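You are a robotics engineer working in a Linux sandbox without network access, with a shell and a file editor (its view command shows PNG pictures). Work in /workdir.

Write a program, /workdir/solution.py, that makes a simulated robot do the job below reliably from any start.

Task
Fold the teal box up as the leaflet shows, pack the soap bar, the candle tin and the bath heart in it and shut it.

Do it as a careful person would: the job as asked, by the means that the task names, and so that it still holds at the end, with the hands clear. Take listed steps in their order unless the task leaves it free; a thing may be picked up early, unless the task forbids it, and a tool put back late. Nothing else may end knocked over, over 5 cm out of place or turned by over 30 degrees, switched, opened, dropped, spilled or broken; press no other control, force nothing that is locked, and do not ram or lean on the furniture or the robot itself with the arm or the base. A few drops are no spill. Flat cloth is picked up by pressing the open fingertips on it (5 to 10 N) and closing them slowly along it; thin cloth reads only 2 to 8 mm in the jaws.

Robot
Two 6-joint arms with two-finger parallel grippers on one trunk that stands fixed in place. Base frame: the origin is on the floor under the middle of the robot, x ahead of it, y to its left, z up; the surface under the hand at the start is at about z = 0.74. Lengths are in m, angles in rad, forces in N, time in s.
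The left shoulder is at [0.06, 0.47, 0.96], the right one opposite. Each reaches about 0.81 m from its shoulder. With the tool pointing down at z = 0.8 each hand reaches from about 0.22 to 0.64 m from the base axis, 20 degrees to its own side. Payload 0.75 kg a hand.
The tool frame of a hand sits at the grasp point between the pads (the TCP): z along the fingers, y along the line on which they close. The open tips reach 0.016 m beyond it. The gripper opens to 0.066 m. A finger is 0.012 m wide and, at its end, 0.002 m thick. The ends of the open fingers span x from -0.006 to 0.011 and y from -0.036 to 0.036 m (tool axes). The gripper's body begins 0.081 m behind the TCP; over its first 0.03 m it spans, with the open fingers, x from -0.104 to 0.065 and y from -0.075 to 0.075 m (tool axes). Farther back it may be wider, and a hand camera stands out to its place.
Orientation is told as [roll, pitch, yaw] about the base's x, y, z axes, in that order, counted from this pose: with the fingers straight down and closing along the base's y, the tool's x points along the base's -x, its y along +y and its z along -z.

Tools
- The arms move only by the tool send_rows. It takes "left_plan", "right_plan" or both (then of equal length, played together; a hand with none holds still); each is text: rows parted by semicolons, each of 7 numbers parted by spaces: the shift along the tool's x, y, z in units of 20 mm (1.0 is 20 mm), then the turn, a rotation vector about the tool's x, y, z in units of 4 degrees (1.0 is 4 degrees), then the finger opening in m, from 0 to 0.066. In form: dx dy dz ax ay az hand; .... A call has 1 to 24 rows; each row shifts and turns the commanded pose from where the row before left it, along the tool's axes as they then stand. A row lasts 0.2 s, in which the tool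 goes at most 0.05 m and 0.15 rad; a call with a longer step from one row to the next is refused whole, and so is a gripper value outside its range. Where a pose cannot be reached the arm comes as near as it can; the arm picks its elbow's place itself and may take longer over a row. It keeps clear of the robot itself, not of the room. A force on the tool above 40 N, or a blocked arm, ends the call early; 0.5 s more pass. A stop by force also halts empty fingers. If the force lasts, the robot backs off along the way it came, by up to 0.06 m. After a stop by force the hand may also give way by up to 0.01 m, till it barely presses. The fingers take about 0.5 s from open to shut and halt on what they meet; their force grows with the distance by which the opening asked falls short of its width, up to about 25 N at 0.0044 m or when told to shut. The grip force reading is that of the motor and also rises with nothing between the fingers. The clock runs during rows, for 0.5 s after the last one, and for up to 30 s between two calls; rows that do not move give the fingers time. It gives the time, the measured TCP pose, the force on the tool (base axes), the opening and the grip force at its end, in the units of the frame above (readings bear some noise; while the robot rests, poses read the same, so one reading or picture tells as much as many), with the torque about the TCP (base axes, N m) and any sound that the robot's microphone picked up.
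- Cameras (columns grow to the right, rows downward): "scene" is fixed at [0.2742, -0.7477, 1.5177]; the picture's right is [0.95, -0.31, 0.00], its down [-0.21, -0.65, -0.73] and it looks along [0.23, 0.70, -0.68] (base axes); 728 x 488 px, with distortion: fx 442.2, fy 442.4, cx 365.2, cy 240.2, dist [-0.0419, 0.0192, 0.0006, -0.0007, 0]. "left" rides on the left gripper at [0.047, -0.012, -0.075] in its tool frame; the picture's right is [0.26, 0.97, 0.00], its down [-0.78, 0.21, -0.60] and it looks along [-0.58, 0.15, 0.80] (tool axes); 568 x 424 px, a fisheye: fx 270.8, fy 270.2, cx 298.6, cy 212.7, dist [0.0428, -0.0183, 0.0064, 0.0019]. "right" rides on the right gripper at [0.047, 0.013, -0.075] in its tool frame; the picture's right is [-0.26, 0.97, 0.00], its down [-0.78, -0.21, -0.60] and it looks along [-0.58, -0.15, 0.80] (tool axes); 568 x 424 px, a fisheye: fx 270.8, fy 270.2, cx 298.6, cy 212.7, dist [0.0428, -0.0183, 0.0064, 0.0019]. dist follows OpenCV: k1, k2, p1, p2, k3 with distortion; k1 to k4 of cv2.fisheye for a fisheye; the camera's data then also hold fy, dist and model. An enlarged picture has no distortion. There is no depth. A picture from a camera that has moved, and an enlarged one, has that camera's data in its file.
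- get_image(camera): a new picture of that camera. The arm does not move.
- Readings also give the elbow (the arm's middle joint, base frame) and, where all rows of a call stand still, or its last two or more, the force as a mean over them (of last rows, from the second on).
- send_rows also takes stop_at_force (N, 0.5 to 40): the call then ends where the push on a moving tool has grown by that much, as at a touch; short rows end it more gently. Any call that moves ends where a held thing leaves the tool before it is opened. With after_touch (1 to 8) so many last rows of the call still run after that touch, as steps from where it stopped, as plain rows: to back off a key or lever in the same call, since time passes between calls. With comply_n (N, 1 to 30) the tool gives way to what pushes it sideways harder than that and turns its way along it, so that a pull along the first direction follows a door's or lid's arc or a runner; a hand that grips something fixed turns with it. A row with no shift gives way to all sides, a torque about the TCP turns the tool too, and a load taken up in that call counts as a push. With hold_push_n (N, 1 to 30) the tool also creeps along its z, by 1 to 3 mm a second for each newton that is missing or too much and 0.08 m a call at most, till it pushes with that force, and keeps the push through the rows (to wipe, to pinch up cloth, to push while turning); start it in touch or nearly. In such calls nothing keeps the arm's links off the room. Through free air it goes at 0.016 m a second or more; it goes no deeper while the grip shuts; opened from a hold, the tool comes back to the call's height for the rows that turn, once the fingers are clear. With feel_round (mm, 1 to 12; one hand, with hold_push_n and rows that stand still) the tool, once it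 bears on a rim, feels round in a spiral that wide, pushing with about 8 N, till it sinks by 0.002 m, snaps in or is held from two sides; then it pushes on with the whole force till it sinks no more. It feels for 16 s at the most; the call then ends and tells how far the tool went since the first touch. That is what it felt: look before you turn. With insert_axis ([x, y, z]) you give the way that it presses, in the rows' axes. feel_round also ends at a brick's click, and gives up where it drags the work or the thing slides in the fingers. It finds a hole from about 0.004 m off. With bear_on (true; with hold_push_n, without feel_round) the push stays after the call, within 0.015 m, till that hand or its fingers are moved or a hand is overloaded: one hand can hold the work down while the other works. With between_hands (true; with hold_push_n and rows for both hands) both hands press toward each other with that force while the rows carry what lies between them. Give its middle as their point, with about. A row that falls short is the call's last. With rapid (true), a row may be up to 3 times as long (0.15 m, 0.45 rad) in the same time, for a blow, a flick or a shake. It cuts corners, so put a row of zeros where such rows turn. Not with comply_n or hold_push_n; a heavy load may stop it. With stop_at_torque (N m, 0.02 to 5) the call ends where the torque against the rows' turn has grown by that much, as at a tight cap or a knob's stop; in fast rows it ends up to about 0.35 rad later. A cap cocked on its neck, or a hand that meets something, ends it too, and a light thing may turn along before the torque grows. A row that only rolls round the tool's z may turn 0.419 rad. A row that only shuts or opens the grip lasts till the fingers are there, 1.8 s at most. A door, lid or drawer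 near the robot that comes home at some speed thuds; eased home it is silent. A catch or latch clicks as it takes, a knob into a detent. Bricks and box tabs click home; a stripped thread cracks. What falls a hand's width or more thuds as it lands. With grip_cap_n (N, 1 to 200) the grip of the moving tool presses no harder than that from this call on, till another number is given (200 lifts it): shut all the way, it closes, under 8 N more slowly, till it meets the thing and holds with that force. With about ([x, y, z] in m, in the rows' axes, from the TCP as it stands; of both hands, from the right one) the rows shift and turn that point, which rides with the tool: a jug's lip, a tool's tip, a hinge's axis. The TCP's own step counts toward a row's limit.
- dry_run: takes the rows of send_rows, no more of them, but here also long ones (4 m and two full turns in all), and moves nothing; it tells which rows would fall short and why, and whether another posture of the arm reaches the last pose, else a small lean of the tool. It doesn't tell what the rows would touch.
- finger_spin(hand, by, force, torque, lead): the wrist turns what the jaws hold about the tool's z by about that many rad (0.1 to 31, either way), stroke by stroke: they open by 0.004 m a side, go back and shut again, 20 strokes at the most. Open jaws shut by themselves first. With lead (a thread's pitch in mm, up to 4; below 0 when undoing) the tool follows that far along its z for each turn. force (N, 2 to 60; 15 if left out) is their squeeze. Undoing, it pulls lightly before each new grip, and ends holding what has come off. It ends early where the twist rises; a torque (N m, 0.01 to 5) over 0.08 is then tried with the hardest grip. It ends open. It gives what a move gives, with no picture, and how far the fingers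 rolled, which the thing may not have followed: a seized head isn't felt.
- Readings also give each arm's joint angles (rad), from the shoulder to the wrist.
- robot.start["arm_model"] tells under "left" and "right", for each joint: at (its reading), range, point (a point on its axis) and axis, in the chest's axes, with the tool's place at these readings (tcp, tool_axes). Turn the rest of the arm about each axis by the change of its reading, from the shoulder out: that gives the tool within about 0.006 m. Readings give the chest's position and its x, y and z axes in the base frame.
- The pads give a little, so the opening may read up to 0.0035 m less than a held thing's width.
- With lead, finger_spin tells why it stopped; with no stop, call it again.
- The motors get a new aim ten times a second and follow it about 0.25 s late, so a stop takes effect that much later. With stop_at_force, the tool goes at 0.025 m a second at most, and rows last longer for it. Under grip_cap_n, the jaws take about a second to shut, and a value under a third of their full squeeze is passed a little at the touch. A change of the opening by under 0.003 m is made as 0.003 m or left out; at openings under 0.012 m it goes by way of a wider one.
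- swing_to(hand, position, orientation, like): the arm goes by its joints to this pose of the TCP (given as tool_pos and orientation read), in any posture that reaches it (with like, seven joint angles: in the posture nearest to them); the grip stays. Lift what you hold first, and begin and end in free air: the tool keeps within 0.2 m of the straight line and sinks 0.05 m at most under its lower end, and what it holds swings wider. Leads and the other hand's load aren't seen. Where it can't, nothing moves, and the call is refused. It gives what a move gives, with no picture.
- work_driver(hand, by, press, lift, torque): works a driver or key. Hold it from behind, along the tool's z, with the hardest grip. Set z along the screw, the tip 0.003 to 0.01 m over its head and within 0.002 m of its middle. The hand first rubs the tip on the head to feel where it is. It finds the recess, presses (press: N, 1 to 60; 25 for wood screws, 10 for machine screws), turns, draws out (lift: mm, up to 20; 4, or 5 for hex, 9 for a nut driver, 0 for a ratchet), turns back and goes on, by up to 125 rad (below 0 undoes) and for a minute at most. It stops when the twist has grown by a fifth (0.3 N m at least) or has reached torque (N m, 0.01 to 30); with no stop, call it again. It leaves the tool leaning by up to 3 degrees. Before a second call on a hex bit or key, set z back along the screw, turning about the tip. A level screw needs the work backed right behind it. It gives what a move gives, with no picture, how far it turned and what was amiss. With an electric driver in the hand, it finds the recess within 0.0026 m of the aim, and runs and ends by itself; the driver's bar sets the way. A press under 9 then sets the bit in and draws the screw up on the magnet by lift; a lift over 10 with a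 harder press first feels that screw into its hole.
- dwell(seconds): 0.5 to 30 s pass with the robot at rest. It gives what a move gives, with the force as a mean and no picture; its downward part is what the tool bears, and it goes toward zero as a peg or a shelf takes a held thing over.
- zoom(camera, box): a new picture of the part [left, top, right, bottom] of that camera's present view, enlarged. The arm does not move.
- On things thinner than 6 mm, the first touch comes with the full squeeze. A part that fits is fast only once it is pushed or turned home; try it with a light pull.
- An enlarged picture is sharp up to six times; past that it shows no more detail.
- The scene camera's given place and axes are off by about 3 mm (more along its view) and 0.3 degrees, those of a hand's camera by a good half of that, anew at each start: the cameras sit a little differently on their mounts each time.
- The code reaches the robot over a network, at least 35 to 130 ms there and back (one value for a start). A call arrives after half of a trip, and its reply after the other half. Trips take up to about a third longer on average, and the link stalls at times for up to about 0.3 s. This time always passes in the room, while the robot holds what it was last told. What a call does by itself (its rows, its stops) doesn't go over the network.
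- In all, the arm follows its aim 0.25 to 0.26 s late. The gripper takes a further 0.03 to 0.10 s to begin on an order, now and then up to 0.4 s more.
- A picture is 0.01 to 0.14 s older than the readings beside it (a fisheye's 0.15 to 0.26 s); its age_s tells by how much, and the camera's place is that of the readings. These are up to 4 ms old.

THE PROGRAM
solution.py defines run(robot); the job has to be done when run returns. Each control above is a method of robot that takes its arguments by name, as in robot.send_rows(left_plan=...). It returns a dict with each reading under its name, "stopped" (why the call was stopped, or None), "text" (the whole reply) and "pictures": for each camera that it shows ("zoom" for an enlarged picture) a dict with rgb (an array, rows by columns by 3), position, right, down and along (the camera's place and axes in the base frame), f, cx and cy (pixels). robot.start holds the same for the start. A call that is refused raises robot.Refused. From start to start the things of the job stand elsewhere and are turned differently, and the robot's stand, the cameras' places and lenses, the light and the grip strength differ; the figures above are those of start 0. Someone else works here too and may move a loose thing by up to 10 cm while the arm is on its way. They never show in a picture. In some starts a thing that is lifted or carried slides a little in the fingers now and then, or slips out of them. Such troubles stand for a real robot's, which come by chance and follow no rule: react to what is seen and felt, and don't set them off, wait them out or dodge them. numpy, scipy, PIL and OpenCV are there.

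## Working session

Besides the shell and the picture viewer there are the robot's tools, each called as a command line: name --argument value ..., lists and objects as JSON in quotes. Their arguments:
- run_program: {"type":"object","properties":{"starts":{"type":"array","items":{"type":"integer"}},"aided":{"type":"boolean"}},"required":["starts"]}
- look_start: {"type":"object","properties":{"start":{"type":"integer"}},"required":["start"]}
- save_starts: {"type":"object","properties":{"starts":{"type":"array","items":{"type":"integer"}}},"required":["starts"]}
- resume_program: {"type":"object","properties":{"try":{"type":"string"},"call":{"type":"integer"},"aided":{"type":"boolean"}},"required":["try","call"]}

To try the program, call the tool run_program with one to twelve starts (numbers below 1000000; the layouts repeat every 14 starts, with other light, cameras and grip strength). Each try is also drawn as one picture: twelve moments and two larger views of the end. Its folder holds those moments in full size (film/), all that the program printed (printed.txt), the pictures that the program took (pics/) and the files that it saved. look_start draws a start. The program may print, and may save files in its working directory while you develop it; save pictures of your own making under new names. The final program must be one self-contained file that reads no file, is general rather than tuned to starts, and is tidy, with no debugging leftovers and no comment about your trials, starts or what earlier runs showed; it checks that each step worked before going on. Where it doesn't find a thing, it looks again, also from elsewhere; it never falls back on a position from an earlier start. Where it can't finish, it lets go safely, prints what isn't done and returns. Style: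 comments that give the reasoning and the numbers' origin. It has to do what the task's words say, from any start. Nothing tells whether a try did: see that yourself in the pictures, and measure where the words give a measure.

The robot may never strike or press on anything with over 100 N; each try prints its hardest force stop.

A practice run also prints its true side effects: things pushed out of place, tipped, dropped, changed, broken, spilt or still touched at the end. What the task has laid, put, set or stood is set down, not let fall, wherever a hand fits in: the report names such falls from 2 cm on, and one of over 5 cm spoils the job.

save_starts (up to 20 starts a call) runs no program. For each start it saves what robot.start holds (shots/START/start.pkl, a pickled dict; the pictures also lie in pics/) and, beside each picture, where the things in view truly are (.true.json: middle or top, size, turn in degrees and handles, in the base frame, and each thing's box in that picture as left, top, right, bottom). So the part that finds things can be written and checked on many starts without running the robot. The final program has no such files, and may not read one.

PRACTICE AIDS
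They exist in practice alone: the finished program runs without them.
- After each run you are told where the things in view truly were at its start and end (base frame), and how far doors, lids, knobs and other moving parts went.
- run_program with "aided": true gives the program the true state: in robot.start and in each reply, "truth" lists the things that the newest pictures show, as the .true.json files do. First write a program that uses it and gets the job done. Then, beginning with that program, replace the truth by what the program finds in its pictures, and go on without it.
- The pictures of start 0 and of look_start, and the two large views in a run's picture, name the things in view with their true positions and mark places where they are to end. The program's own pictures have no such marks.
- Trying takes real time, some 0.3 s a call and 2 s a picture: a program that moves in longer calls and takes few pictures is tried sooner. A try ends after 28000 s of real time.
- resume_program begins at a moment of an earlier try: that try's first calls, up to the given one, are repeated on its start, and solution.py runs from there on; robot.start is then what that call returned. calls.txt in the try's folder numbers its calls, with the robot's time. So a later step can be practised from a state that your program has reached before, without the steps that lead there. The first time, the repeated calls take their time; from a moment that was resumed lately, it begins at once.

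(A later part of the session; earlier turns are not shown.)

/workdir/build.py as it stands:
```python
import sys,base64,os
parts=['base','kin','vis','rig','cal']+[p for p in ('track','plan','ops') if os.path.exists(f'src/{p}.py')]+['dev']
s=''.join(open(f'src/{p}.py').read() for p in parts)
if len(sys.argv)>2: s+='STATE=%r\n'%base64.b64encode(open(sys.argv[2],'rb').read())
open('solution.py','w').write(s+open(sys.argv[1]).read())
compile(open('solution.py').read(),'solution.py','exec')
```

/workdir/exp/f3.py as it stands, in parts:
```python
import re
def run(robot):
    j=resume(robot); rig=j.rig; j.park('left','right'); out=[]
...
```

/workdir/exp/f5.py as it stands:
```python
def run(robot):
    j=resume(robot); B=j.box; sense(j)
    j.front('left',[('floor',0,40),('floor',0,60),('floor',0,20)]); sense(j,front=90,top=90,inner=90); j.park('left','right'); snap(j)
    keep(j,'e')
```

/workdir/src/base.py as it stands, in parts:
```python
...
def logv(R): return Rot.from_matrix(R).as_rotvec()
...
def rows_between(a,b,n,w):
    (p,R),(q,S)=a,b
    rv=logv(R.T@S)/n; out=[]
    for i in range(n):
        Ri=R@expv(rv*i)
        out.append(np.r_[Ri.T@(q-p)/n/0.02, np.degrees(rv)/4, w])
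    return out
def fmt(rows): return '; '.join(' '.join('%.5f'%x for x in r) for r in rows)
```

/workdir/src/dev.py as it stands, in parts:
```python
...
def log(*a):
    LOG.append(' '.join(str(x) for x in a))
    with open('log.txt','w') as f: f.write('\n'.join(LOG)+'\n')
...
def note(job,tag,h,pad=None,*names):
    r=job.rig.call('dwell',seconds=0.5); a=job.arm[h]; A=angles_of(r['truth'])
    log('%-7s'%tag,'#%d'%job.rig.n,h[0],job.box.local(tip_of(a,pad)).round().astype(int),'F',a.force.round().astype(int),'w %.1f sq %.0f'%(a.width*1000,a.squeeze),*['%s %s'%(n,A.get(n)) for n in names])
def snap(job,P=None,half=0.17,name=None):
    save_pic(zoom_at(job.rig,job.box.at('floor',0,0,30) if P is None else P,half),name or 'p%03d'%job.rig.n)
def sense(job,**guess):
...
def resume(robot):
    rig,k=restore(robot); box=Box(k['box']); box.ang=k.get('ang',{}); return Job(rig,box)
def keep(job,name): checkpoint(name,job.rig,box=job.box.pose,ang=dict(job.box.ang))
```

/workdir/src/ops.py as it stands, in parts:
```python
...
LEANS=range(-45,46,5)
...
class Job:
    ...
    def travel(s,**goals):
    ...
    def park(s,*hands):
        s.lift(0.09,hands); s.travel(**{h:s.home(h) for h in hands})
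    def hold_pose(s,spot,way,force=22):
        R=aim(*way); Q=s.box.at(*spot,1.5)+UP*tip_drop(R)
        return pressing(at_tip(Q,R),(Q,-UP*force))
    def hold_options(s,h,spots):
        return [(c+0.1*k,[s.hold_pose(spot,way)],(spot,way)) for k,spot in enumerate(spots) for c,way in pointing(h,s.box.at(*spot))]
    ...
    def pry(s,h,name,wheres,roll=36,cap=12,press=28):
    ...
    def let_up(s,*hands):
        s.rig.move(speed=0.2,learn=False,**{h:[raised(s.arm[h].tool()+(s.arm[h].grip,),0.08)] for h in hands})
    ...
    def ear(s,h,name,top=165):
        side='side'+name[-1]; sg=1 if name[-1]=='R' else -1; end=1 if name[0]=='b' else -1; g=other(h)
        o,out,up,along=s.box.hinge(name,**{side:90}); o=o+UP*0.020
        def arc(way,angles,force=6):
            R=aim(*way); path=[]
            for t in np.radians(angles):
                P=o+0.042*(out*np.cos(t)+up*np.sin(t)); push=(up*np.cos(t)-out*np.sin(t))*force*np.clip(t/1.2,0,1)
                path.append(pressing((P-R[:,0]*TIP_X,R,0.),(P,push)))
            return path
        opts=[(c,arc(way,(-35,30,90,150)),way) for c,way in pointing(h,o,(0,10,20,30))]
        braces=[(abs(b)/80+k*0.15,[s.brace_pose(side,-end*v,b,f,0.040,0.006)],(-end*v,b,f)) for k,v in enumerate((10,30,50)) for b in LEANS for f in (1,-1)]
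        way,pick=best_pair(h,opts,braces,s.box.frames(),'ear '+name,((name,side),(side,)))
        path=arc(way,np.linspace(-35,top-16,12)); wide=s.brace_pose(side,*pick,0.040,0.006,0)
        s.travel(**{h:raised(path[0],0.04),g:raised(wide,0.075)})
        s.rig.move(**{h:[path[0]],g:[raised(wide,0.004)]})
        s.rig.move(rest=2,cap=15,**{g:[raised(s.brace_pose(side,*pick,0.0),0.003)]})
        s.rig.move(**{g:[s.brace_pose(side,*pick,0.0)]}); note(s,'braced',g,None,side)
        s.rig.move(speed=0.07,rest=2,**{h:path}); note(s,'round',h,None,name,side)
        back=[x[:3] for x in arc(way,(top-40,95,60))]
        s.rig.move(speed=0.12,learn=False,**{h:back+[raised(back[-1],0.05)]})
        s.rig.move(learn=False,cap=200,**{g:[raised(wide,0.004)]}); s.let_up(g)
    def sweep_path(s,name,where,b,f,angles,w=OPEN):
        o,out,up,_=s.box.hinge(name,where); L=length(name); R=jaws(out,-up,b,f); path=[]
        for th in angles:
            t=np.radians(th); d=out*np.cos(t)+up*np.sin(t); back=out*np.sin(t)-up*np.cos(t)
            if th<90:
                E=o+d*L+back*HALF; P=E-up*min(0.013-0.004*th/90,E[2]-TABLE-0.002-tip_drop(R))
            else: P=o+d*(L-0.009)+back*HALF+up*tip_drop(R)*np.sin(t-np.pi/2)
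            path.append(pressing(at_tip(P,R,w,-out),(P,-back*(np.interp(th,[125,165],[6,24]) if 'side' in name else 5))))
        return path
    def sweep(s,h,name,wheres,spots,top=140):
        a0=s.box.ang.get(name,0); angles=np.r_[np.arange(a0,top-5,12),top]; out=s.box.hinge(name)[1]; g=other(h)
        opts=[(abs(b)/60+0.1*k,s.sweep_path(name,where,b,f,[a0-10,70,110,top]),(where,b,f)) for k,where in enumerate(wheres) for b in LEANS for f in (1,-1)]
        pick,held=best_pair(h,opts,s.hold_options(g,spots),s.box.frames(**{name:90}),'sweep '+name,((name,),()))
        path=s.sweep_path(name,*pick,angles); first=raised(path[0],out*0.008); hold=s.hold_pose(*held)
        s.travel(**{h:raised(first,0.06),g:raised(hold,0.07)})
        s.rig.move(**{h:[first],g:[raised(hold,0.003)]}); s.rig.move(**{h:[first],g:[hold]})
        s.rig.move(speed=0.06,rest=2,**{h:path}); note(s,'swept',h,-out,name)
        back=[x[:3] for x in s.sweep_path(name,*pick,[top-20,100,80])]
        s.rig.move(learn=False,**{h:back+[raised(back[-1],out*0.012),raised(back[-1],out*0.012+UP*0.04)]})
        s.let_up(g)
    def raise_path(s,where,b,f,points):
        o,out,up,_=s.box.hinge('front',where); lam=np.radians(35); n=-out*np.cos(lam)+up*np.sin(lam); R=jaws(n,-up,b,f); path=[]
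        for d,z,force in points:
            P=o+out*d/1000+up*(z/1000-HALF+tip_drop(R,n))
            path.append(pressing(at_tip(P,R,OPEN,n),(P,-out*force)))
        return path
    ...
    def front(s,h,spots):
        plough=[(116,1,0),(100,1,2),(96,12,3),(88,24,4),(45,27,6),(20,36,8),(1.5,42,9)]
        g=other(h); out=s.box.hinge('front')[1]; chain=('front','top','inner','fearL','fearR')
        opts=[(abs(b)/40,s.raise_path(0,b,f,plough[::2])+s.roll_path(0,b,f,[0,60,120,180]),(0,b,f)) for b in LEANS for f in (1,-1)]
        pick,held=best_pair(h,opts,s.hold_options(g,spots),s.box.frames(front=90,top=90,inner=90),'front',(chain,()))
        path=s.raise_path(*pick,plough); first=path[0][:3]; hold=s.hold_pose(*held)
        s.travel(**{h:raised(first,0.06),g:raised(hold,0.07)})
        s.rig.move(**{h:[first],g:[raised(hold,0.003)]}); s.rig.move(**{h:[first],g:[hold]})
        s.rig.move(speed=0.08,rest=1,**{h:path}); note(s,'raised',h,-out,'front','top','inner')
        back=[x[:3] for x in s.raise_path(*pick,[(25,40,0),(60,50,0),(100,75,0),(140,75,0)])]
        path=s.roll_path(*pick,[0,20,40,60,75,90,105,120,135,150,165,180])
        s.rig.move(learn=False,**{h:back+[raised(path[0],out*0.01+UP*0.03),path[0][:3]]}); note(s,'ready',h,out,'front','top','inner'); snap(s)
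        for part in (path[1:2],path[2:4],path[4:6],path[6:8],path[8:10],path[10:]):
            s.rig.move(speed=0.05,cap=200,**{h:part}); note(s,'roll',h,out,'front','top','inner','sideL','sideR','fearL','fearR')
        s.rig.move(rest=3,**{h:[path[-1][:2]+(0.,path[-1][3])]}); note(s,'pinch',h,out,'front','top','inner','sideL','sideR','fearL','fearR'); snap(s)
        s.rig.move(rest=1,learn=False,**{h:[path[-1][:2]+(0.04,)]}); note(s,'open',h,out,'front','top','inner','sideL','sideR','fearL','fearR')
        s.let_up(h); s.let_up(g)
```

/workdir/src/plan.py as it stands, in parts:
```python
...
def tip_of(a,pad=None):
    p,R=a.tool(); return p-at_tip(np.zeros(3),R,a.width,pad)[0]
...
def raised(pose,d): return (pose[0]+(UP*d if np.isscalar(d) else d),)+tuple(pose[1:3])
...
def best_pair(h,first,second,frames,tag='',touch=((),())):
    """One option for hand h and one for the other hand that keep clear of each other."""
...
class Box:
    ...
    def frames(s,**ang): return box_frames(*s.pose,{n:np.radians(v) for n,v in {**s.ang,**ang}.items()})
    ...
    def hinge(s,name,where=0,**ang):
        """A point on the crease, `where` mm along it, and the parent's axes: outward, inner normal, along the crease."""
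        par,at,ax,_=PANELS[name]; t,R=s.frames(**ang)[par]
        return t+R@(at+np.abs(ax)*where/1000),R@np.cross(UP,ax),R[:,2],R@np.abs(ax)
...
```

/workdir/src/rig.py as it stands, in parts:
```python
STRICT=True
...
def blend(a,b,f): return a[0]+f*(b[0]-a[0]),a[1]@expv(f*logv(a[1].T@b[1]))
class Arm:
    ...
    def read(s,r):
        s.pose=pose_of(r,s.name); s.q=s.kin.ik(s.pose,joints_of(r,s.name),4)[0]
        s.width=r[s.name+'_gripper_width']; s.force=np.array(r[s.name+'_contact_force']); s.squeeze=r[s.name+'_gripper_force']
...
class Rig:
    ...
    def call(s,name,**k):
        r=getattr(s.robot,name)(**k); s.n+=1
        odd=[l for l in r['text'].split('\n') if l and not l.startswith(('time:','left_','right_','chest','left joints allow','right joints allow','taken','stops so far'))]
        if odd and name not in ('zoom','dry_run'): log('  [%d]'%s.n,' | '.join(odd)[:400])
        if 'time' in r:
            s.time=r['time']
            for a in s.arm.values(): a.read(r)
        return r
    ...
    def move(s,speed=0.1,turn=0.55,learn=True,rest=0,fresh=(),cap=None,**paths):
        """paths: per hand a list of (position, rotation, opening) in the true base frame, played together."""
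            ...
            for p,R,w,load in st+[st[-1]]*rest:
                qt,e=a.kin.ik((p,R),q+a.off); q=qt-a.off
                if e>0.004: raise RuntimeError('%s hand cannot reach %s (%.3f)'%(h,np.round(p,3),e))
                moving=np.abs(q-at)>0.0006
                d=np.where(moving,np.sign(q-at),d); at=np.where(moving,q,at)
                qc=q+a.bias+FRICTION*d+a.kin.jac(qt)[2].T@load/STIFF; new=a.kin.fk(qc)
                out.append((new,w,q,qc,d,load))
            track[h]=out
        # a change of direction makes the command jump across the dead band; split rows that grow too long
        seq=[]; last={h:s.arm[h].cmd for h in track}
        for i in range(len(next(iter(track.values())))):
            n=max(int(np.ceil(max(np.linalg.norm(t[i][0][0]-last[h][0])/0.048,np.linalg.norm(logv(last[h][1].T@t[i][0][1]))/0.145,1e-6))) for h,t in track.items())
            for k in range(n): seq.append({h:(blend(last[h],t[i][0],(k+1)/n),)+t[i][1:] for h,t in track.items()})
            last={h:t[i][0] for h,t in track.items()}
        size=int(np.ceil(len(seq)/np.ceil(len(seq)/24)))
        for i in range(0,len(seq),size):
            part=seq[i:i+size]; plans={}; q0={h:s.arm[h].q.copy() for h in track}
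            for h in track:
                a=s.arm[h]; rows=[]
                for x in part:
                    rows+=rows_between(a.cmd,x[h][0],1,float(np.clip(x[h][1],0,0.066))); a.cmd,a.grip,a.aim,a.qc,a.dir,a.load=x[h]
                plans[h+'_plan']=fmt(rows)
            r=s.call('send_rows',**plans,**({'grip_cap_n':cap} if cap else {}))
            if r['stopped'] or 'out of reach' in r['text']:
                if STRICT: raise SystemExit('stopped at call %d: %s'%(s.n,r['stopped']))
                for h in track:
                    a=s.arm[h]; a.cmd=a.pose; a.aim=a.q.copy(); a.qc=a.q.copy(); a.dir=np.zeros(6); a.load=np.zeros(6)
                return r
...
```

```bash
cd /workdir && python3 - <<'E'
s=open('src/ops.py').read()
s=s.replace("np.interp(th,[125,165],[6,24])","np.interp(th,[125,160],[6,19])")
s=s.replace("opts=[(c,arc(way,(-35,30,90,150)),way)","a0=s.box.ang.get(name,0)-35; opts=[(c,arc(way,(a0,a0+50,30,90,150)),way)")
s=s.replace("np.linspace(-35,top-16,12)","np.linspace(a0,top-16,14)").replace("0.040,0.006,0)","0.034,0.,0)").replace("0.040,0.006)]","0.034)]")
s=s.replace("s.sweep_path(name,*pick,[top-20,100,80])","s.sweep_path(name,*pick,[top-20,120,100,80])")
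open('src/ops.py','w').write(s)
E
cat > exp/f6.py <<'E'
def run(robot):
    j=resume(robot); B=j.box; sense(j)
    for name,k in (('sideL',1),('sideR',-1)):
        j.sweep('right',name,[20,40],[('floor',45*k,-20),('floor',45*k,-50)],top=163); sense(j,**{name:94,'fear'+name[-1]:-43,'bear'+name[-1]:-43}); j.park('left','right')
    keep(j,'b')
    for h,n in (('right','bearL'),('right','bearR'),('left','fearL'),('left','fearR')):
        j.ear(h,n); sense(j,**{n:90}); j.park('left','right')
        if B.ang[n]<60: return
    keep(j,'c')
    for i in range(3):
        ok=j.pry('left','top',[0],roll=44); sense(j,inner=13)
        if ok: break
    keep(j,'d')
    j.front('left',[('floor',0,40),('floor',0,60),('floor',0,20)]); sense(j,front=90,top=90,inner=90); j.park('left','right'); snap(j)
    keep(j,'e')
E
python3 build.py exp/f6.py runs/024_start4/cp_b.pkl && python3 fake.py v | grep -E "plan|travel|fake|SHORT|FAST" | cut -c1-200
```

```text
fake ok: 206 s, least wrist bend {'left': 26, 'right': 24}
   plan sweep sideL right (40, 10, 1) {} | (('floor', 45, -20), (-98, 30, 0)) {} room 0.7 cost 0.58
   plan sweep sideR right (40, -10, -1) {} | (('floor', -45, -20), (-90, 20, -90)) {} room 0.7 cost 0.56
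   plan ear bearL right (84, 30, 0) {} | (-10, -20, -1) {} room 0.9 cost 0.46
   plan ear bearR right (99, 30, 90) {'bend': 0.9, 'stand': 0.94} | (-10, 20, 1) {} room 0.8 cost 0.58
   plan ear fearL left (-82, 30, 0) {} | (10, 20, 1) {} room 0.9 cost 0.46
   plan ear fearR left (-97, 20, -90) {} | (30, -15, -1) {} room 0.9 cost 0.58
   plan pry top left (0, 0, -1) cost 6.43 {'fingers': -0.2}
   plan front left (0, 0, -1) {} | (('floor', 0, 40), (14, 20, 90)) {'roll': 0.95} room 0.8 cost 0.26
```

resume_program --try "024_start4" --call 163 --aided true

```text
start 4: the program crashed; ended at 308 s after 18 calls; force stops 1, the hardest at 40 N; side effects: flat box is still touched; flat box right side is still touched; picture: runs/028_start4/film.png
truly, at the start (base frame, m): teal box middle [0.368, -0.004, 0.741], turned 178.0 degrees; soap bar middle [0.3, 0.245, 0.752], turned 112.0 degrees; teal box inside top [0.368, -0.006, 0.743], turned 178.0 degrees; candle tin middle [0.528, -0.404, 0.753], turned 135.0 degrees; bath heart middle [0.546, 0.358, 0.751], turned 119.0 degrees; teal box back wall middle [0.364, -0.121, 0.741], turned to -0.0 degrees (shut 90.0, open 0.0); teal box right back ear middle [0.252, -0.117, 0.741], turned to 0.0 degrees (shut 90.0, open 0.0); teal box right side middle [0.256, 0.0, 0.741], turned to 0.0 degrees (shut 90.0, open 0.0); teal box left back ear middle [0.476, -0.124, 0.741], turned to 0.0 degrees (shut 90.0, open 0.0); teal box lid middle [0.361, -0.233, 0.741], turned to 0.0 degrees (shut 90.0, open 0.0); teal box left side middle [0.48, -0.008, 0.741], turned to 0.0 degrees (shut 90.0, open 0.0); teal box right lid wing middle [0.259, -0.233, 0.741], turned to 0.0 degrees (shut 90.0, open 0.0);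 teal box inner wall middle [0.374, 0.171, 0.741], turned to 0.0 degrees (shut 90.0, open 0.0); teal box wall top middle [0.373, 0.142, 0.741], turned to -0.0 degrees (shut 90.0, open 0.0); teal box right front ear middle [0.26, 0.117, 0.741], turned to -0.0 degrees (shut 90.0, open 0.0); teal box front wall middle [0.372, 0.113, 0.741], turned to -0.0 degrees (shut 90.0, open 0.0)
truly, at the end (base frame, m): teal box middle [0.384, 0.012, 0.741], turned 177.0 degrees; soap bar middle [0.298, 0.26, 0.752], turned 105.0 degrees; teal box inside top [0.384, 0.011, 0.743], turned 177.0 degrees; candle tin middle [0.528, -0.404, 0.753], turned 135.0 degrees; bath heart middle [0.546, 0.358, 0.751], turned 119.0 degrees; teal box left side middle [0.472, 0.008, 0.767], turned to 86.8 degrees (shut 90.0, open 0.0); teal box right side middle [0.319, 0.015, 0.755], turned to 149.4 degrees (shut 90.0, open 0.0); teal box back wall middle [0.378, -0.105, 0.742], turned to 0.0 degrees (shut 90.0, open 0.0); teal box right back ear middle [0.305, -0.094, 0.77], turned to -40.7 degrees (shut 90.0, open 0.0); teal box front wall middle [0.389, 0.129, 0.742], turned to 0.0 degrees (shut 90.0, open 0.0); teal box left front ear middle [0.494, 0.119, 0.766], turned to -36.7 degrees (shut 90.0, open 0.0); teal box wall top middle [0.39, 0.158, 0.742], turned to -0.0 degrees (shut 90.0, open 0.0); teal box left back ear middle [0.483, -0.104, 0.766], turned to -36.7 degrees (shut 90.0, open 0.0); teal box right front ear middle [0.315, 0.126, 0.771], turned to -40.7 degrees (shut 90.0, open 0.0); teal box inner wall middle [0.392, 0.187, 0.742], turned to 0.0 degrees (shut 90.0, open 0.0); teal box lid middle [0.373, -0.217, 0.742], turned to -0.0 degrees (shut 90.0, open 0.0)
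truly, parts that move: teal box back wall turns from 90 (shut) to 0 (open) degrees: -0 at the start, -0 to 0.1 on the way, 0 at the end; teal box right back ear turns from 90 (shut) to 0 (open) degrees: 0 at the start, -40.9 to 0 on the way, -40.7 at the end; teal box right side turns from 90 (shut) to 0 (open) degrees: 0 at the start, 0 to 149.5 on the way, 149.4 at the end; teal box left back ear turns from 90 (shut) to 0 (open) degrees: 0 at the start, -76.7 to 0 on the way, -36.7 at the end; teal box lid turns from 90 (shut) to 0 (open) degrees: 0 at the start, -0.1 to 0 on the way, -0 at the end; teal box left side turns from 90 (shut) to 0 (open) degrees: 0 at the start, 0 to 160.7 on the way, 86.8 at the end; teal box right lid wing turns from 90 (shut) to 0 (open) degrees: 0 at the start, 0 to 0.2 on the way, 0.2 at the end; teal box inner wall turns from 90 (shut) to 0 (open) degrees: 0 at the start, 0 to 0 on the way, 0 at the end
stopped at call 181: stopped in row 12 (right hand): the force on the tool passed its limit at 40 N (the readings are from after the stop); the commanded pose is now the measured one
```

```bash
cd /workdir && ./L 200 | grep -v plan
```

```text
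sense [382.8   9.1] 178.2
swept   #170 r [-47  39  16] F [ 9  3 19] w 65.9 sq 0 sideL 160.7
sense [379.4  12.1] 177.5 bearL -37 sideL 87 fearL -37
  [181] stopped in row 12 (right hand): the force on the tool passed its limit at 40 N (the readings are from after the stop); the commanded pose is now the measured one
```

```bash
cd /workdir && ls runs/028_start4/film | tail -4; tail -4 runs/028_start4/calls.txt | cut -c1-900; python3 -c "
import cv2
a=cv2.imread('runs/028_start4/film.png'); cv2.imwrite('pics/s.png',a[600:])"
```

```text
08_304s.png
09_304s.png
10_308s.png
11_308s.png
178 302.6 s send_rows
179 304.0 s send_rows
180 305.4 s send_rows
181 308.4 s send_rows
```

View /workdir/pics/s.png

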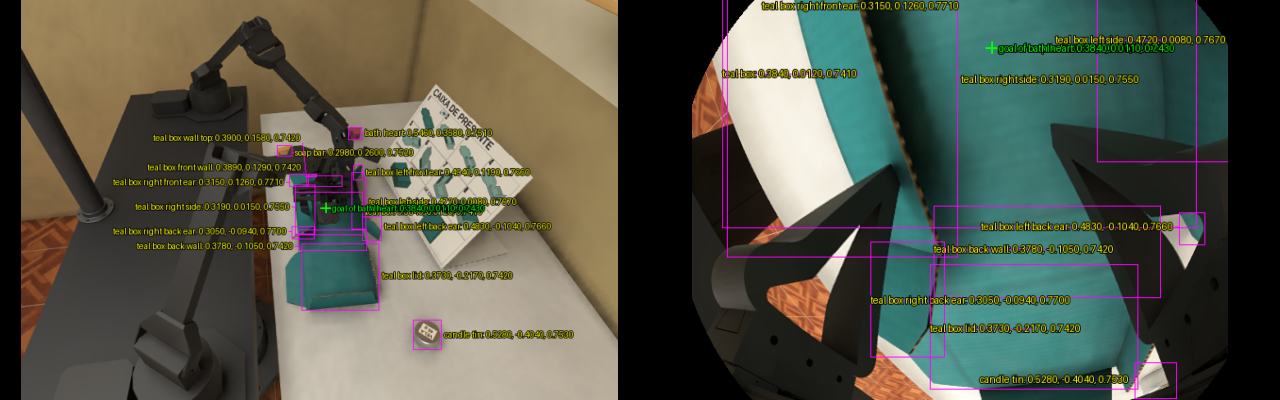

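```bash
cd /workdir && sed -i 's/np.interp(th,\[125,160\],\[6,19\])/np.interp(th,[100,140],[5,8])/' src/ops.py && cat > exp/f7.py <<'E'
def run(robot):
    s=resume(robot); B=s.box; sense(s); h,g='right','left'
    for name,spots,tests in (('sideL',[('floor',45,-20),('floor',45,-50)],((142,2),(142,5),(142,10),(142,20))),('sideR',[('floor',-45,-20),('floor',-45,-50)],((115,30),(130,30)))):
        out=B.hinge(name)[1]; ears=['fear'+name[-1],'bear'+name[-1]]
        opts=[(abs(b)/60+0.1*k,s.sweep_path(name,where,b,f,[65,110,165]),(where,b,f)) for k,where in enumerate((20,40)) for b in LEANS for f in (1,-1)]
        pick,held=best_pair(h,opts,s.hold_options(g,spots),s.box.frames(**{name:90}),'sweep '+name,((name,),()))
        first=raised(s.sweep_path(name,*pick,[70])[0],out*0.008); hold=s.hold_pose(*held)
        s.travel(**{h:raised(first,0.06),g:raised(hold,0.07)})
        s.rig.move(**{h:[first],g:[raised(hold,0.003)]}); s.rig.move(**{h:[first],g:[hold]})
        for top,t in tests:
            s.rig.move(speed=0.06,**{h:s.sweep_path(name,*pick,np.linspace(70,top,6))}); s.rig.call('dwell',seconds=t); note(s,'held %d'%t,h,-out,name,*ears)
            s.rig.move(learn=False,**{h:[x[:3] for x in s.sweep_path(name,*pick,np.linspace(top-15,70,4))]+[first]}); note(s,'free',h,-out,name,*ears)
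        s.rig.call('dwell',seconds=20); note(s,'later',h,-out,name,*ears)
        s.let_up(h,g); sense(s); s.park(h,g)
E
python3 build.py exp/f7.py runs/024_start4/cp_b.pkl && python3 fake.py
```

```text
fake ok: 201 s, least wrist bend {'left': 31, 'right': 45}
```

resume_program --try "024_start4" --call 163 --aided true

```text
start 4: the program ran to its end; ended at 488 s after 53 calls; force stops 0; side effects: none; picture: runs/029_start4/film.png
truly, at the start (base frame, m): teal box middle [0.368, -0.004, 0.741], turned 178.0 degrees; soap bar middle [0.3, 0.245, 0.752], turned 112.0 degrees; teal box inside top [0.368, -0.006, 0.743], turned 178.0 degrees; candle tin middle [0.528, -0.404, 0.753], turned 135.0 degrees; bath heart middle [0.546, 0.358, 0.751], turned 119.0 degrees; teal box back wall middle [0.364, -0.121, 0.741], turned to -0.0 degrees (shut 90.0, open 0.0); teal box right back ear middle [0.252, -0.117, 0.741], turned to 0.0 degrees (shut 90.0, open 0.0); teal box right side middle [0.256, 0.0, 0.741], turned to 0.0 degrees (shut 90.0, open 0.0); teal box left back ear middle [0.476, -0.124, 0.741], turned to 0.0 degrees (shut 90.0, open 0.0); teal box lid middle [0.361, -0.233, 0.741], turned to 0.0 degrees (shut 90.0, open 0.0); teal box left side middle [0.48, -0.008, 0.741], turned to 0.0 degrees (shut 90.0, open 0.0); teal box right lid wing middle [0.259, -0.233, 0.741], turned to 0.0 degrees (shut 90.0, open 0.0); teal box inner wall middle [0.374, 0.171, 0.741], turned to 0.0 degrees (shut 90.0, open 0.0); teal box wall top middle [0.373, 0.142, 0.741], turned to -0.0 degrees (shut 90.0, open 0.0); teal box right front ear middle [0.26, 0.117, 0.741], turned to -0.0 degrees (shut 90.0, open 0.0); teal box front wall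 middle [0.372, 0.113, 0.741], turned to -0.0 degrees (shut 90.0, open 0.0)
truly, at the end (base frame, m): teal box middle [0.375, 0.014, 0.742], turned 177.0 degrees; soap bar middle [0.298, 0.26, 0.752], turned 105.0 degrees; teal box inside top [0.375, 0.013, 0.743], turned 177.0 degrees; candle tin middle [0.528, -0.404, 0.753], turned 135.0 degrees; bath heart middle [0.546, 0.358, 0.751], turned 119.0 degrees; teal box lid flap middle [0.357, -0.299, 0.763], turned to 93.7 degrees (shut 90.0, open 0.0); teal box lid middle [0.362, -0.215, 0.741], turned to 0.0 degrees (shut 90.0, open 0.0); teal box left lid wing middle [0.442, -0.222, 0.761], turned to 94.1 degrees (shut 90.0, open 0.0); teal box right lid wing middle [0.26, -0.212, 0.742], turned to 0.2 degrees (shut 90.0, open 0.0); teal box inner wall middle [0.385, 0.189, 0.742], turned to 0.0 degrees (shut 90.0, open 0.0); teal box right front ear middle [0.289, 0.137, 0.766], turned to -1.2 degrees (shut 90.0, open 0.0); teal box wall top middle [0.383, 0.16, 0.742], turned to -0.0 degrees (shut 90.0, open 0.0); teal box front wall middle [0.381, 0.131, 0.742], turned to 0.0 degrees (shut 90.0, open 0.0); teal box right back ear middle [0.276, -0.097, 0.766], turned to -1.2 degrees (shut 90.0, open 0.0); teal box back wall middle [0.368, -0.103, 0.742], turned to -0.0 degrees (shut 90.0, open 0.0); teal box left front ear middle [0.471, 0.127, 0.767], turned to -0.7 degrees (shut 90.0, open 0.0)
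truly, parts that move: teal box back wall turns from 90 (shut) to 0 (open) degrees: -0 at the start, -0 to -0 on the way, -0 at the end; teal box right back ear turns from 90 (shut) to 0 (open) degrees: 0 at the start, -2.7 to 0 on the way, -1.2 at the end; teal box right side turns from 90 (shut) to 0 (open) degrees: 0 at the start, 0 to 135.8 on the way, 78.5 at the end; teal box left back ear turns from 90 (shut) to 0 (open) degrees: 0 at the start, -11.5 to 0 on the way, -0.7 at the end; teal box lid turns from 90 (shut) to 0 (open) degrees: 0 at the start, 0 to 0 on the way, 0 at the end; teal box left side turns from 90 (shut) to 0 (open) degrees: 0 at the start, 0 to 140.1 on the way, 83.3 at the end; teal box right lid wing turns from 90 (shut) to 0 (open) degrees: 0 at the start, 0 to 0.2 on the way, 0.2 at the end; teal box inner wall turns from 90 (shut) to 0 (open) degrees: 0 at the start, 0 to 0 on the way, 0 at the end
```

```bash
cd /workdir && ./L 200 | grep -v plan
```

```text
sense [382.8   9.1] 178.2
held 2  #171 r [-55  39  29] F [8 4 3] w 65.9 sq 0 sideL 140.0 fearL -11.2 bearL -11.2
free    #173 r [-115   41   40] F [-5 -5  0] w 65.9 sq 0 sideL 81.5 fearL -0.8 bearL -0.8
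held 5  #176 r [-54  39  28] F [9 6 3] w 65.9 sq 0 sideL 140.1 fearL -11.5 bearL -11.5
free    #178 r [-115   42   39] F [-4 -5  2] w 65.9 sq 0 sideL 83.3 fearL -0.7 bearL -0.7
held 10 #181 r [-52  39  29] F [8 6 4] w 65.9 sq 0 sideL 140.1 fearL -11.3 bearL -11.3
free    #183 r [-113   43   39] F [-4 -4  0] w 65.9 sq 0 sideL 83.4 fearL -0.7 bearL -0.8
held 20 #186 r [-53  39  28] F [8 2 4] w 65.9 sq 0 sideL 138.6 fearL -8.2 bearL -8.2
free    #188 r [-116   42   39] F [-4 -5  2] w 65.9 sq 0 sideL 83.4 fearL -0.8 bearL -0.8
later   #190 r [-116   42   39] F [-5 -4  1] w 65.9 sq 0 sideL 83.4 fearL -0.8 bearL -0.8
sense [376.3   9.5] 175.8 sideL 83
held 30 #202 r [64 44 38] F [-5 -3  1] w 65.9 sq 0 sideR 122.9 fearR -0.1 bearR -0.1
free    #204 r [116  42  35] F [ 3  3 -1] w 65.9 sq 0 sideR 75.5 fearR -0.1 bearR -0.1
held 30 #207 r [57 41 31] F [-6 -4  4] w 65.9 sq 0 sideR 135.8 fearR -2.7 bearR -2.7
free    #209 r [114  40  33] F [ 2  3 -1] w 65.9 sq 0 sideR 78.6 fearR -1.2 bearR -1.2
later   #211 r [114  40  33] F [ 3  3 -1] w 65.9 sq 0 sideR 78.6 fearR -1.2 bearR -1.2
sense [372.1  13.6] 176.8 sideR 78
```

```bash
cd /workdir && python3 - <<'E'
s=open('src/ops.py').read()
s=s.replace("np.interp(th,[100,140],[5,8])","np.interp(th,[110,142,158],[5,11,20])")
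s=s.replace("s.rig.move(speed=0.06,rest=2,**{h:path}); note(s,'swept',h,-out,name)\n","""s.rig.move(speed=0.06,rest=2,**{h:path}); note(s,'swept',h,-out,name)
        if 'side' in name:
            o=s.box.hinge(name)[0]
            while top<160:
                d=tip_of(s.arm[h],-out)-o; got=np.degrees(np.arctan2(d[2],d@out))
                if got>148 or np.linalg.norm(s.arm[h].force)>28: break
                top+=3; s.rig.move(speed=0.03,rest=1,**{h:s.sweep_path(name,*pick,[top])})
            s.rig.call('dwell',seconds=4); note(s,'set %d'%top,h,-out,name)
""")
open('src/ops.py','w').write(s)
E
sed -i 's/top=163/top=142/' exp/f6.py; python3 build.py exp/f6.py runs/024_start4/cp_b.pkl && python3 fake.py
```

```text
fake ok: 213 s, least wrist bend {'left': 26, 'right': 24}
```

resume_program --try "024_start4" --call 163 --aided true

```text
start 4: the program crashed; ended at 509 s after 121 calls; force stops 0; side effects: flat box is still touched; flat box front is still touched; flat box inner is still touched; picture: runs/030_start4/film.png
truly, at the start (base frame, m): teal box middle [0.368, -0.004, 0.741], turned 178.0 degrees; soap bar middle [0.3, 0.245, 0.752], turned 112.0 degrees; teal box inside top [0.368, -0.006, 0.743], turned 178.0 degrees; candle tin middle [0.528, -0.404, 0.753], turned 135.0 degrees; bath heart middle [0.546, 0.358, 0.751], turned 119.0 degrees; teal box back wall middle [0.364, -0.121, 0.741], turned to -0.0 degrees (shut 90.0, open 0.0); teal box right back ear middle [0.252, -0.117, 0.741], turned to 0.0 degrees (shut 90.0, open 0.0); teal box right side middle [0.256, 0.0, 0.741], turned to 0.0 degrees (shut 90.0, open 0.0); teal box left back ear middle [0.476, -0.124, 0.741], turned to 0.0 degrees (shut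 90.0, open 0.0); teal box lid middle [0.361, -0.233, 0.741], turned to 0.0 degrees (shut 90.0, open 0.0); teal box left side middle [0.48, -0.008, 0.741], turned to 0.0 degrees (shut 90.0, open 0.0); teal box right lid wing middle [0.259, -0.233, 0.741], turned to 0.0 degrees (shut 90.0, open 0.0); teal box inner wall middle [0.374, 0.171, 0.741], turned to 0.0 degrees (shut 90.0, open 0.0); teal box wall top middle [0.373, 0.142, 0.741], turned to -0.0 degrees (shut 90.0, open 0.0); teal box right front ear middle [0.26, 0.117, 0.741], turned to -0.0 degrees (shut 90.0, open 0.0); teal box front wall middle [0.372, 0.113, 0.741], turned to -0.0 degrees (shut 90.0, open 0.0)
truly, at the end (base frame, m): teal box middle [0.377, 0.013, 0.741], turned 178.0 degrees; soap bar middle [0.297, 0.26, 0.752], turned 105.0 degrees; teal box inside top [0.377, 0.011, 0.743], turned 178.0 degrees; candle tin middle [0.528, -0.404, 0.753], turned 135.0 degrees; bath heart middle [0.546, 0.358, 0.751], turned 119.0 degrees; teal box inner wall middle [0.38, 0.091, 0.775], turned to 129.4 degrees (shut 90.0, open 0.0); teal box front wall middle [0.381, 0.104, 0.767], turned to 90.4 degrees (shut 90.0, open 0.0); teal box wall top middle [0.381, 0.102, 0.796], turned to 26.5 degrees (shut 90.0, open 0.0); teal box right front ear middle [0.324, 0.103, 0.766], turned to 91.5 degrees (shut 90.0, open 0.0); teal box left front ear middle [0.439, 0.099, 0.768], turned to 89.9 degrees (shut 90.0, open 0.0); teal box right back ear middle [0.316, -0.071, 0.766], turned to 94.6 degrees (shut 90.0, open 0.0); teal box back wall middle [0.372, -0.104, 0.741], turned to 0.0 degrees (shut 90.0, open 0.0); teal box left back ear middle [0.432, -0.076, 0.768], turned to 93.0 degrees (shut 90.0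, open 0.0); teal box right side middle [0.291, 0.016, 0.767], turned to 91.8 degrees (shut 90.0, open 0.0); teal box left side middle [0.464, 0.009, 0.767], turned to 88.1 degrees (shut 90.0, open 0.0); teal box lid middle [0.368, -0.216, 0.741], turned to -0.0 degrees (shut 90.0, open 0.0)
truly, parts that move: teal box back wall turns from 90 (shut) to 0 (open) degrees: -0 at the start, -0 to -0 on the way, 0 at the end; teal box right back ear turns from 90 (shut) to 0 (open) degrees: 0 at the start, -69.4 to 172 on the way, 94.6 at the end; teal box right side turns from 90 (shut) to 0 (open) degrees: 0 at the start, 0 to 158.1 on the way, 91.8 at the end; teal box left back ear turns from 90 (shut) to 0 (open) degrees: 0 at the start, -74.6 to 172 on the way, 93 at the end; teal box lid turns from 90 (shut) to 0 (open) degrees: 0 at the start, 0 to 0 on the way, -0 at the end; teal box left side turns from 90 (shut) to 0 (open) degrees: 0 at the start, 0 to 159.8 on the way, 88.1 at the end; teal box right lid wing turns from 90 (shut) to 0 (open) degrees: 0 at the start, 0 to 0.2 on the way, 0.2 at the end; teal box inner wall turns from 90 (shut) to 0 (open) degrees: 0 at the start, -0.2 to 129.4 on the way, 129.4 at the end
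stopped at call 284: stopped in row 4 (left hand): the held thing left the tool; the commanded pose is now the measured one
```

```bash
cd /workdir && ./L 200 | grep -v plan
```

```text
sense [382.8   9.1] 178.2
swept   #170 r [-55  40  28] F [10  4  4] w 65.9 sq 0 sideL 141.7
set 151 #175 r [-48  41  17] F [10  4 11] w 65.9 sq 0 sideL 159.8
sense [378.9  12.3] 177.4 bearL -40 sideL 94 fearL -40
swept   #187 r [51 42 27] F [-7 -5 10] w 65.9 sq 0 sideR 146.4
set 148 #191 r [46 43 20] F [-6 -1  9] w 65.9 sq 0 sideR 158.1
sense [376.2  16.4] 178.0 fearR -38 sideR 93 bearR -38
checkpoint b call 197
braced  #202 l [-87  -8   6] F [ 0 -2 24] w 2.2 sq 15 sideL 90.5
round   #204 r [-75  44  41] F [-5 -2  0] w 0.0 sq 19 bearL 172.0 sideL 90.3
sense [366.2  19.4] 179.3 bearL 93 sideL 90
braced  #216 l [ 85 -52   4] F [-1  8 27] w 2.2 sq 16 sideR 90.4
round   #218 r [70 45 35] F [ 2 -6  3] w 0.0 sq 19 bearR 172.0 sideR 88.7
sense [373.4  15.1] 178.0 sideR 89 bearR 95
braced  #231 r [-86  10   5] F [-5 -5 25] w 2.2 sq 17 sideL 89.9
round   #233 l [-73 -41  40] F [-4  4  2] w 0.0 sq 26 fearL 169.1 sideL 89.7
sense [364.2  10.8] 178.2 fearL 92
braced  #246 r [86 32  5] F [-1 -6 23] w 2.2 sq 17 sideR 89.8
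round   #248 l [ 72 -44  33] F [2 4 3] w 0.0 sq 26 fearR 172.0 sideR 87.8
sense [372.3  12.1] 178.0 fearR 96
checkpoint c call 255
rolled  #264 l [   0 -181   39] F [-5  6 32] w 53.7 sq 8 top 10.0
sense [372.5  10.1] 177.6 inner 17 sideR 92
checkpoint d call 266
raised  #272 l [  2 -92  45] F [-4 11  3] w 65.9 sq 0 front 90.7 top 1.2 inner 18.3
ready   #274 l [   3 -169   58] F [-2  0  2] w 45.6 sq 0 front 46.2 top 1.2 inner 18.3
roll    #277 l [  3 -78  83] F [-3  4  2] w 45.4 sq 0 front 90.6 top 6.3 inner 25.4 sideL 88.1 sideR 91.8 fearL 92.0 fearR 96.0
roll    #279 l [  3 -66  65] F [-1  3  9] w 44.0 sq 4 front 90.5 top 22.4 inner 56.5 sideL 88.1 sideR 91.8 fearL 92.4 fearR 96.0
roll    #281 l [  6 -60  48] F [0 1 4] w 41.3 sq 1 front 90.6 top 30.2 inner 82.0 sideL 88.0 sideR 91.8 fearL 94.4 fearR 96.0
roll    #283 l [  6 -62  31] F [-2  3  5] w 32.9 sq 2 front 90.6 top 28.9 inner 108.0 sideL 88.0 sideR 91.8 fearL 92.8 fearR 96.0
  [284] stopped in row 4 (left hand): the held thing left the tool; the commanded pose is now the measured one
```

```bash
cd /workdir && python3 - <<'E'
s=open('src/rig.py').read()
a=s.index("        # a change of direction"); b=s.index("        for h in track:\n            a=s.arm[h]\n            if not a.load.any()")
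s=s[:a]+'''        todo=[{h:t[i] for h,t in track.items()} for i in range(len(next(iter(track.values()))))]
        while todo:
            # a change of direction makes the command jump across the dead band; split rows that grow too long
            seq=[]; last={h:s.arm[h].cmd for h in track}
            for row in todo:
                n=max(int(np.ceil(max(np.linalg.norm(x[0][0]-last[h][0])/0.048,np.linalg.norm(logv(last[h][1].T@x[0][1]))/0.145,1e-6))) for h,x in row.items())
                seq+=[{h:(blend(last[h],x[0],(k+1)/n),)+x[1:] for h,x in row.items()} for k in range(n)]
                last={h:x[0] for h,x in row.items()}
            size=int(np.ceil(len(seq)/np.ceil(len(seq)/24))); part,todo=seq[:size],seq[size:]; plans={}; q0={h:s.arm[h].q.copy() for h in track}
            for h in track:
                a=s.arm[h]; rows=[]
                for x in part:
                    rows+=rows_between(a.cmd,x[h][0],1,float(np.clip(x[h][1],0,0.066))); a.cmd,a.grip,a.aim,a.qc,a.dir,a.load=x[h]
                plans[h+'_plan']=fmt(rows)
            r=s.call('send_rows',**plans,**({'grip_cap_n':cap} if cap else {}))
            if r['stopped'] and 'left the tool' in r['stopped']:
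                log('   forces',[a.force for a in s.arm.values()])
                for h in track: s.arm[h].cmd=s.arm[h].pose
                todo=part[min(int(re.search(r'row (\\d+)',r['stopped']).group(1)),len(part)-1):]+todo
            elif r['stopped'] or 'out of reach' in r['text']:
                if STRICT: raise SystemExit('stopped at call %d: %s'%(s.n,r['stopped']))
                for h in track:
                    a=s.arm[h]; a.cmd=a.pose; a.aim=a.q.copy(); a.qc=a.q.copy(); a.dir=np.zeros(6); a.load=np.zeros(6)
                return r
'''+s[b:]
s="import re\n"+s
open('src/rig.py','w').write(s)
s=open('src/ops.py').read()
s=s.replace("""        s.rig.move(rest=1,learn=False,**{h:[path[-1][:2]+(0.04,)]})""","""        s.rig.call('dwell',seconds=4); s.rig.move(rest=1,learn=False,**{h:[path[-1][:2]+(0.04,)]})""")
open('src/ops.py','w').write(s)
E
python3 build.py exp/f5.py runs/030_start4/cp_d.pkl && python3 fake.py
```

```text
fake ok: 45 s, least wrist bend {'left': 33, 'right': 38}
```

resume_program --try "030_start4" --call 266 --aided true

```text
start 4: the program ran to its end; ended at 531 s after 35 calls; force stops 0; side effects: flat box front is still touched; flat box inner is still touched; flat box flap is still touched; picture: runs/031_start4/film.png
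truly, at the start (base frame, m): teal box middle [0.368, -0.004, 0.741], turned 178.0 degrees; soap bar middle [0.3, 0.245, 0.752], turned 112.0 degrees; teal box inside top [0.368, -0.006, 0.743], turned 178.0 degrees; candle tin middle [0.528, -0.404, 0.753], turned 135.0 degrees; bath heart middle [0.546, 0.358, 0.751], turned 119.0 degrees; teal box back wall middle [0.364, -0.121, 0.741], turned to -0.0 degrees (shut 90.0, open 0.0); teal box right back ear middle [0.252, -0.117, 0.741], turned to 0.0 degrees (shut 90.0, open 0.0); teal box right side middle [0.256, 0.0, 0.741], turned to 0.0 degrees (shut 90.0, open 0.0); teal box left back ear middle [0.476, -0.124, 0.741], turned to 0.0 degrees (shut 90.0, open 0.0); teal box lid middle [0.361, -0.233, 0.741], turned to 0.0 degrees (shut 90.0, open 0.0); teal box left side middle [0.48, -0.008, 0.741], turned to 0.0 degrees (shut 90.0, open 0.0); teal box right lid wing middle [0.259, -0.233, 0.741], turned to 0.0 degrees (shut 90.0, open 0.0); teal box inner wall middle [0.374, 0.171, 0.741], turned to 0.0 degrees (shut 90.0, open 0.0); teal box wall top middle [0.373, 0.142, 0.741], turned to -0.0 degrees (shut 90.0, open 0.0); teal box right front ear middle [0.26, 0.117, 0.741], turned to -0.0 degrees (shut 90.0, open 0.0); teal box front wall middle [0.372, 0.113, 0.741], turned to -0.0 degrees (shut 90.0, open 0.0)
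truly, at the end (base frame, m): teal box middle [0.326, 0.199, 0.899], turned 153.0 degrees; soap bar middle [0.297, 0.26, 0.752], turned 105.0 degrees; teal box inside top [0.325, 0.197, 0.9], turned 153.0 degrees; candle tin middle [0.528, -0.404, 0.753], turned 135.0 degrees; bath heart middle [0.546, 0.358, 0.751], turned 119.0 degrees; teal box inner wall middle [0.33, 0.279, 0.943], turned to 105.5 degrees (shut 90.0, open 0.0); teal box front wall middle [0.35, 0.292, 0.927], turned to 78.0 degrees (shut 90.0, open 0.0); teal box wall top middle [0.335, 0.301, 0.95], turned to 19.2 degrees (shut 90.0, open 0.0); teal box right front ear middle [0.306, 0.305, 0.892], turned to 89.2 degrees (shut 90.0, open 0.0); teal box left front ear middle [0.387, 0.264, 0.961], turned to 88.9 degrees (shut 90.0, open 0.0); teal box right side middle [0.25, 0.234, 0.868], turned to 91.3 degrees (shut 90.0, open 0.0); teal box left side middle [0.373, 0.172, 0.971], turned to 89.8 degrees (shut 90.0, open 0.0); teal box left back ear middle [0.319, 0.103, 0.947], turned to 92.7 degrees (shut 90.0, open 0.0); teal box right back ear middle [0.235, 0.141, 0.877], turned to 85.9 degrees (shut 90.0, open 0.0); teal box back wall middle [0.284, 0.091, 0.885], turned to -12.7 degrees (shut 90.0, open 0.0); teal box left lid wing middle [0.307, -0.048, 0.909], turned to 94.0 degrees (shut 90.0, open 0.0)
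truly, parts that move: teal box back wall turns from 90 (shut) to 0 (open) degrees: -0 at the start, -12.7 to 17 on the way, -12.7 at the end; teal box right back ear turns from 90 (shut) to 0 (open) degrees: 0 at the start, -69.4 to 172 on the way, 85.9 at the end; teal box right side turns from 90 (shut) to 0 (open) degrees: 0 at the start, 0 to 158.1 on the way, 91.3 at the end; teal box left back ear turns from 90 (shut) to 0 (open) degrees: 0 at the start, -74.6 to 172 on the way, 92.7 at the end; teal box lid turns from 90 (shut) to 0 (open) degrees: 0 at the start, -3.4 to 4.3 on the way, -3.4 at the end; teal box left side turns from 90 (shut) to 0 (open) degrees: 0 at the start, 0 to 159.8 on the way, 89.8 at the end; teal box right lid wing turns from 90 (shut) to 0 (open) degrees: 0 at the start, 0 to 0.2 on the way, 0.2 at the end; teal box inner wall turns from 90 (shut) to 0 (open) degrees: 0 at the start, -0.2 to 128.2 on the way, 105.5 at the end
```

```bash
cd /workdir && ./L 200 | grep -v plan | tail -n +6
```

```text
roll    #282 l [  5 -60  48] F [0 2 3] w 39.7 sq 1 front 90.6 top 33.9 inner 79.3 sideL 88.0 sideR 91.8 fearL 94.4 fearR 96.0
roll    #284 l [  7 -60  30] F [-2  3  5] w 34.6 sq 2 front 90.5 top 31.2 inner 105.2 sideL 88.0 sideR 91.8 fearL 92.3 fearR 96.0
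  [285] stopped in row 4 (left hand): the held thing left the tool; the commanded pose is now the measured one
   forces [array([-1. ,  0.5,  0.7]), array([-2.1, -3.6,  6.4])]
roll    #287 l [  5 -65  21] F [-2  4  1] w 22.1 sq 3 front 90.3 top 29.1 inner 128.2 sideL 88.1 sideR 91.8 fearL 89.8 fearR 91.3
roll    #289 l [  1 -71  20] F [ 0 -4  2] w 9.5 sq 16 front 90.6 top 53.1 inner 123.6 sideL 88.5 sideR 91.8 fearL 90.0 fearR 90.0
pinch   #291 l [  0 -72  20] F [ 1 -3 -1] w 8.1 sq 30 front 90.6 top 57.5 inner 121.8 sideL 88.6 sideR 91.8 fearL 90.0 fearR 89.9
open    #295 l [ -4 -68  16] F [ 1 -4 -1] w 40.2 sq 0 front 84.3 top 39.5 inner 96.2 sideL 88.9 sideR 91.9 fearL 89.2 fearR 89.9
sense [386.8  27.6] 177.2 front 79 lid 4 top 18 back 7 fearR 90 inner 107 bearR 86 fearL 89
checkpoint e call 301
```

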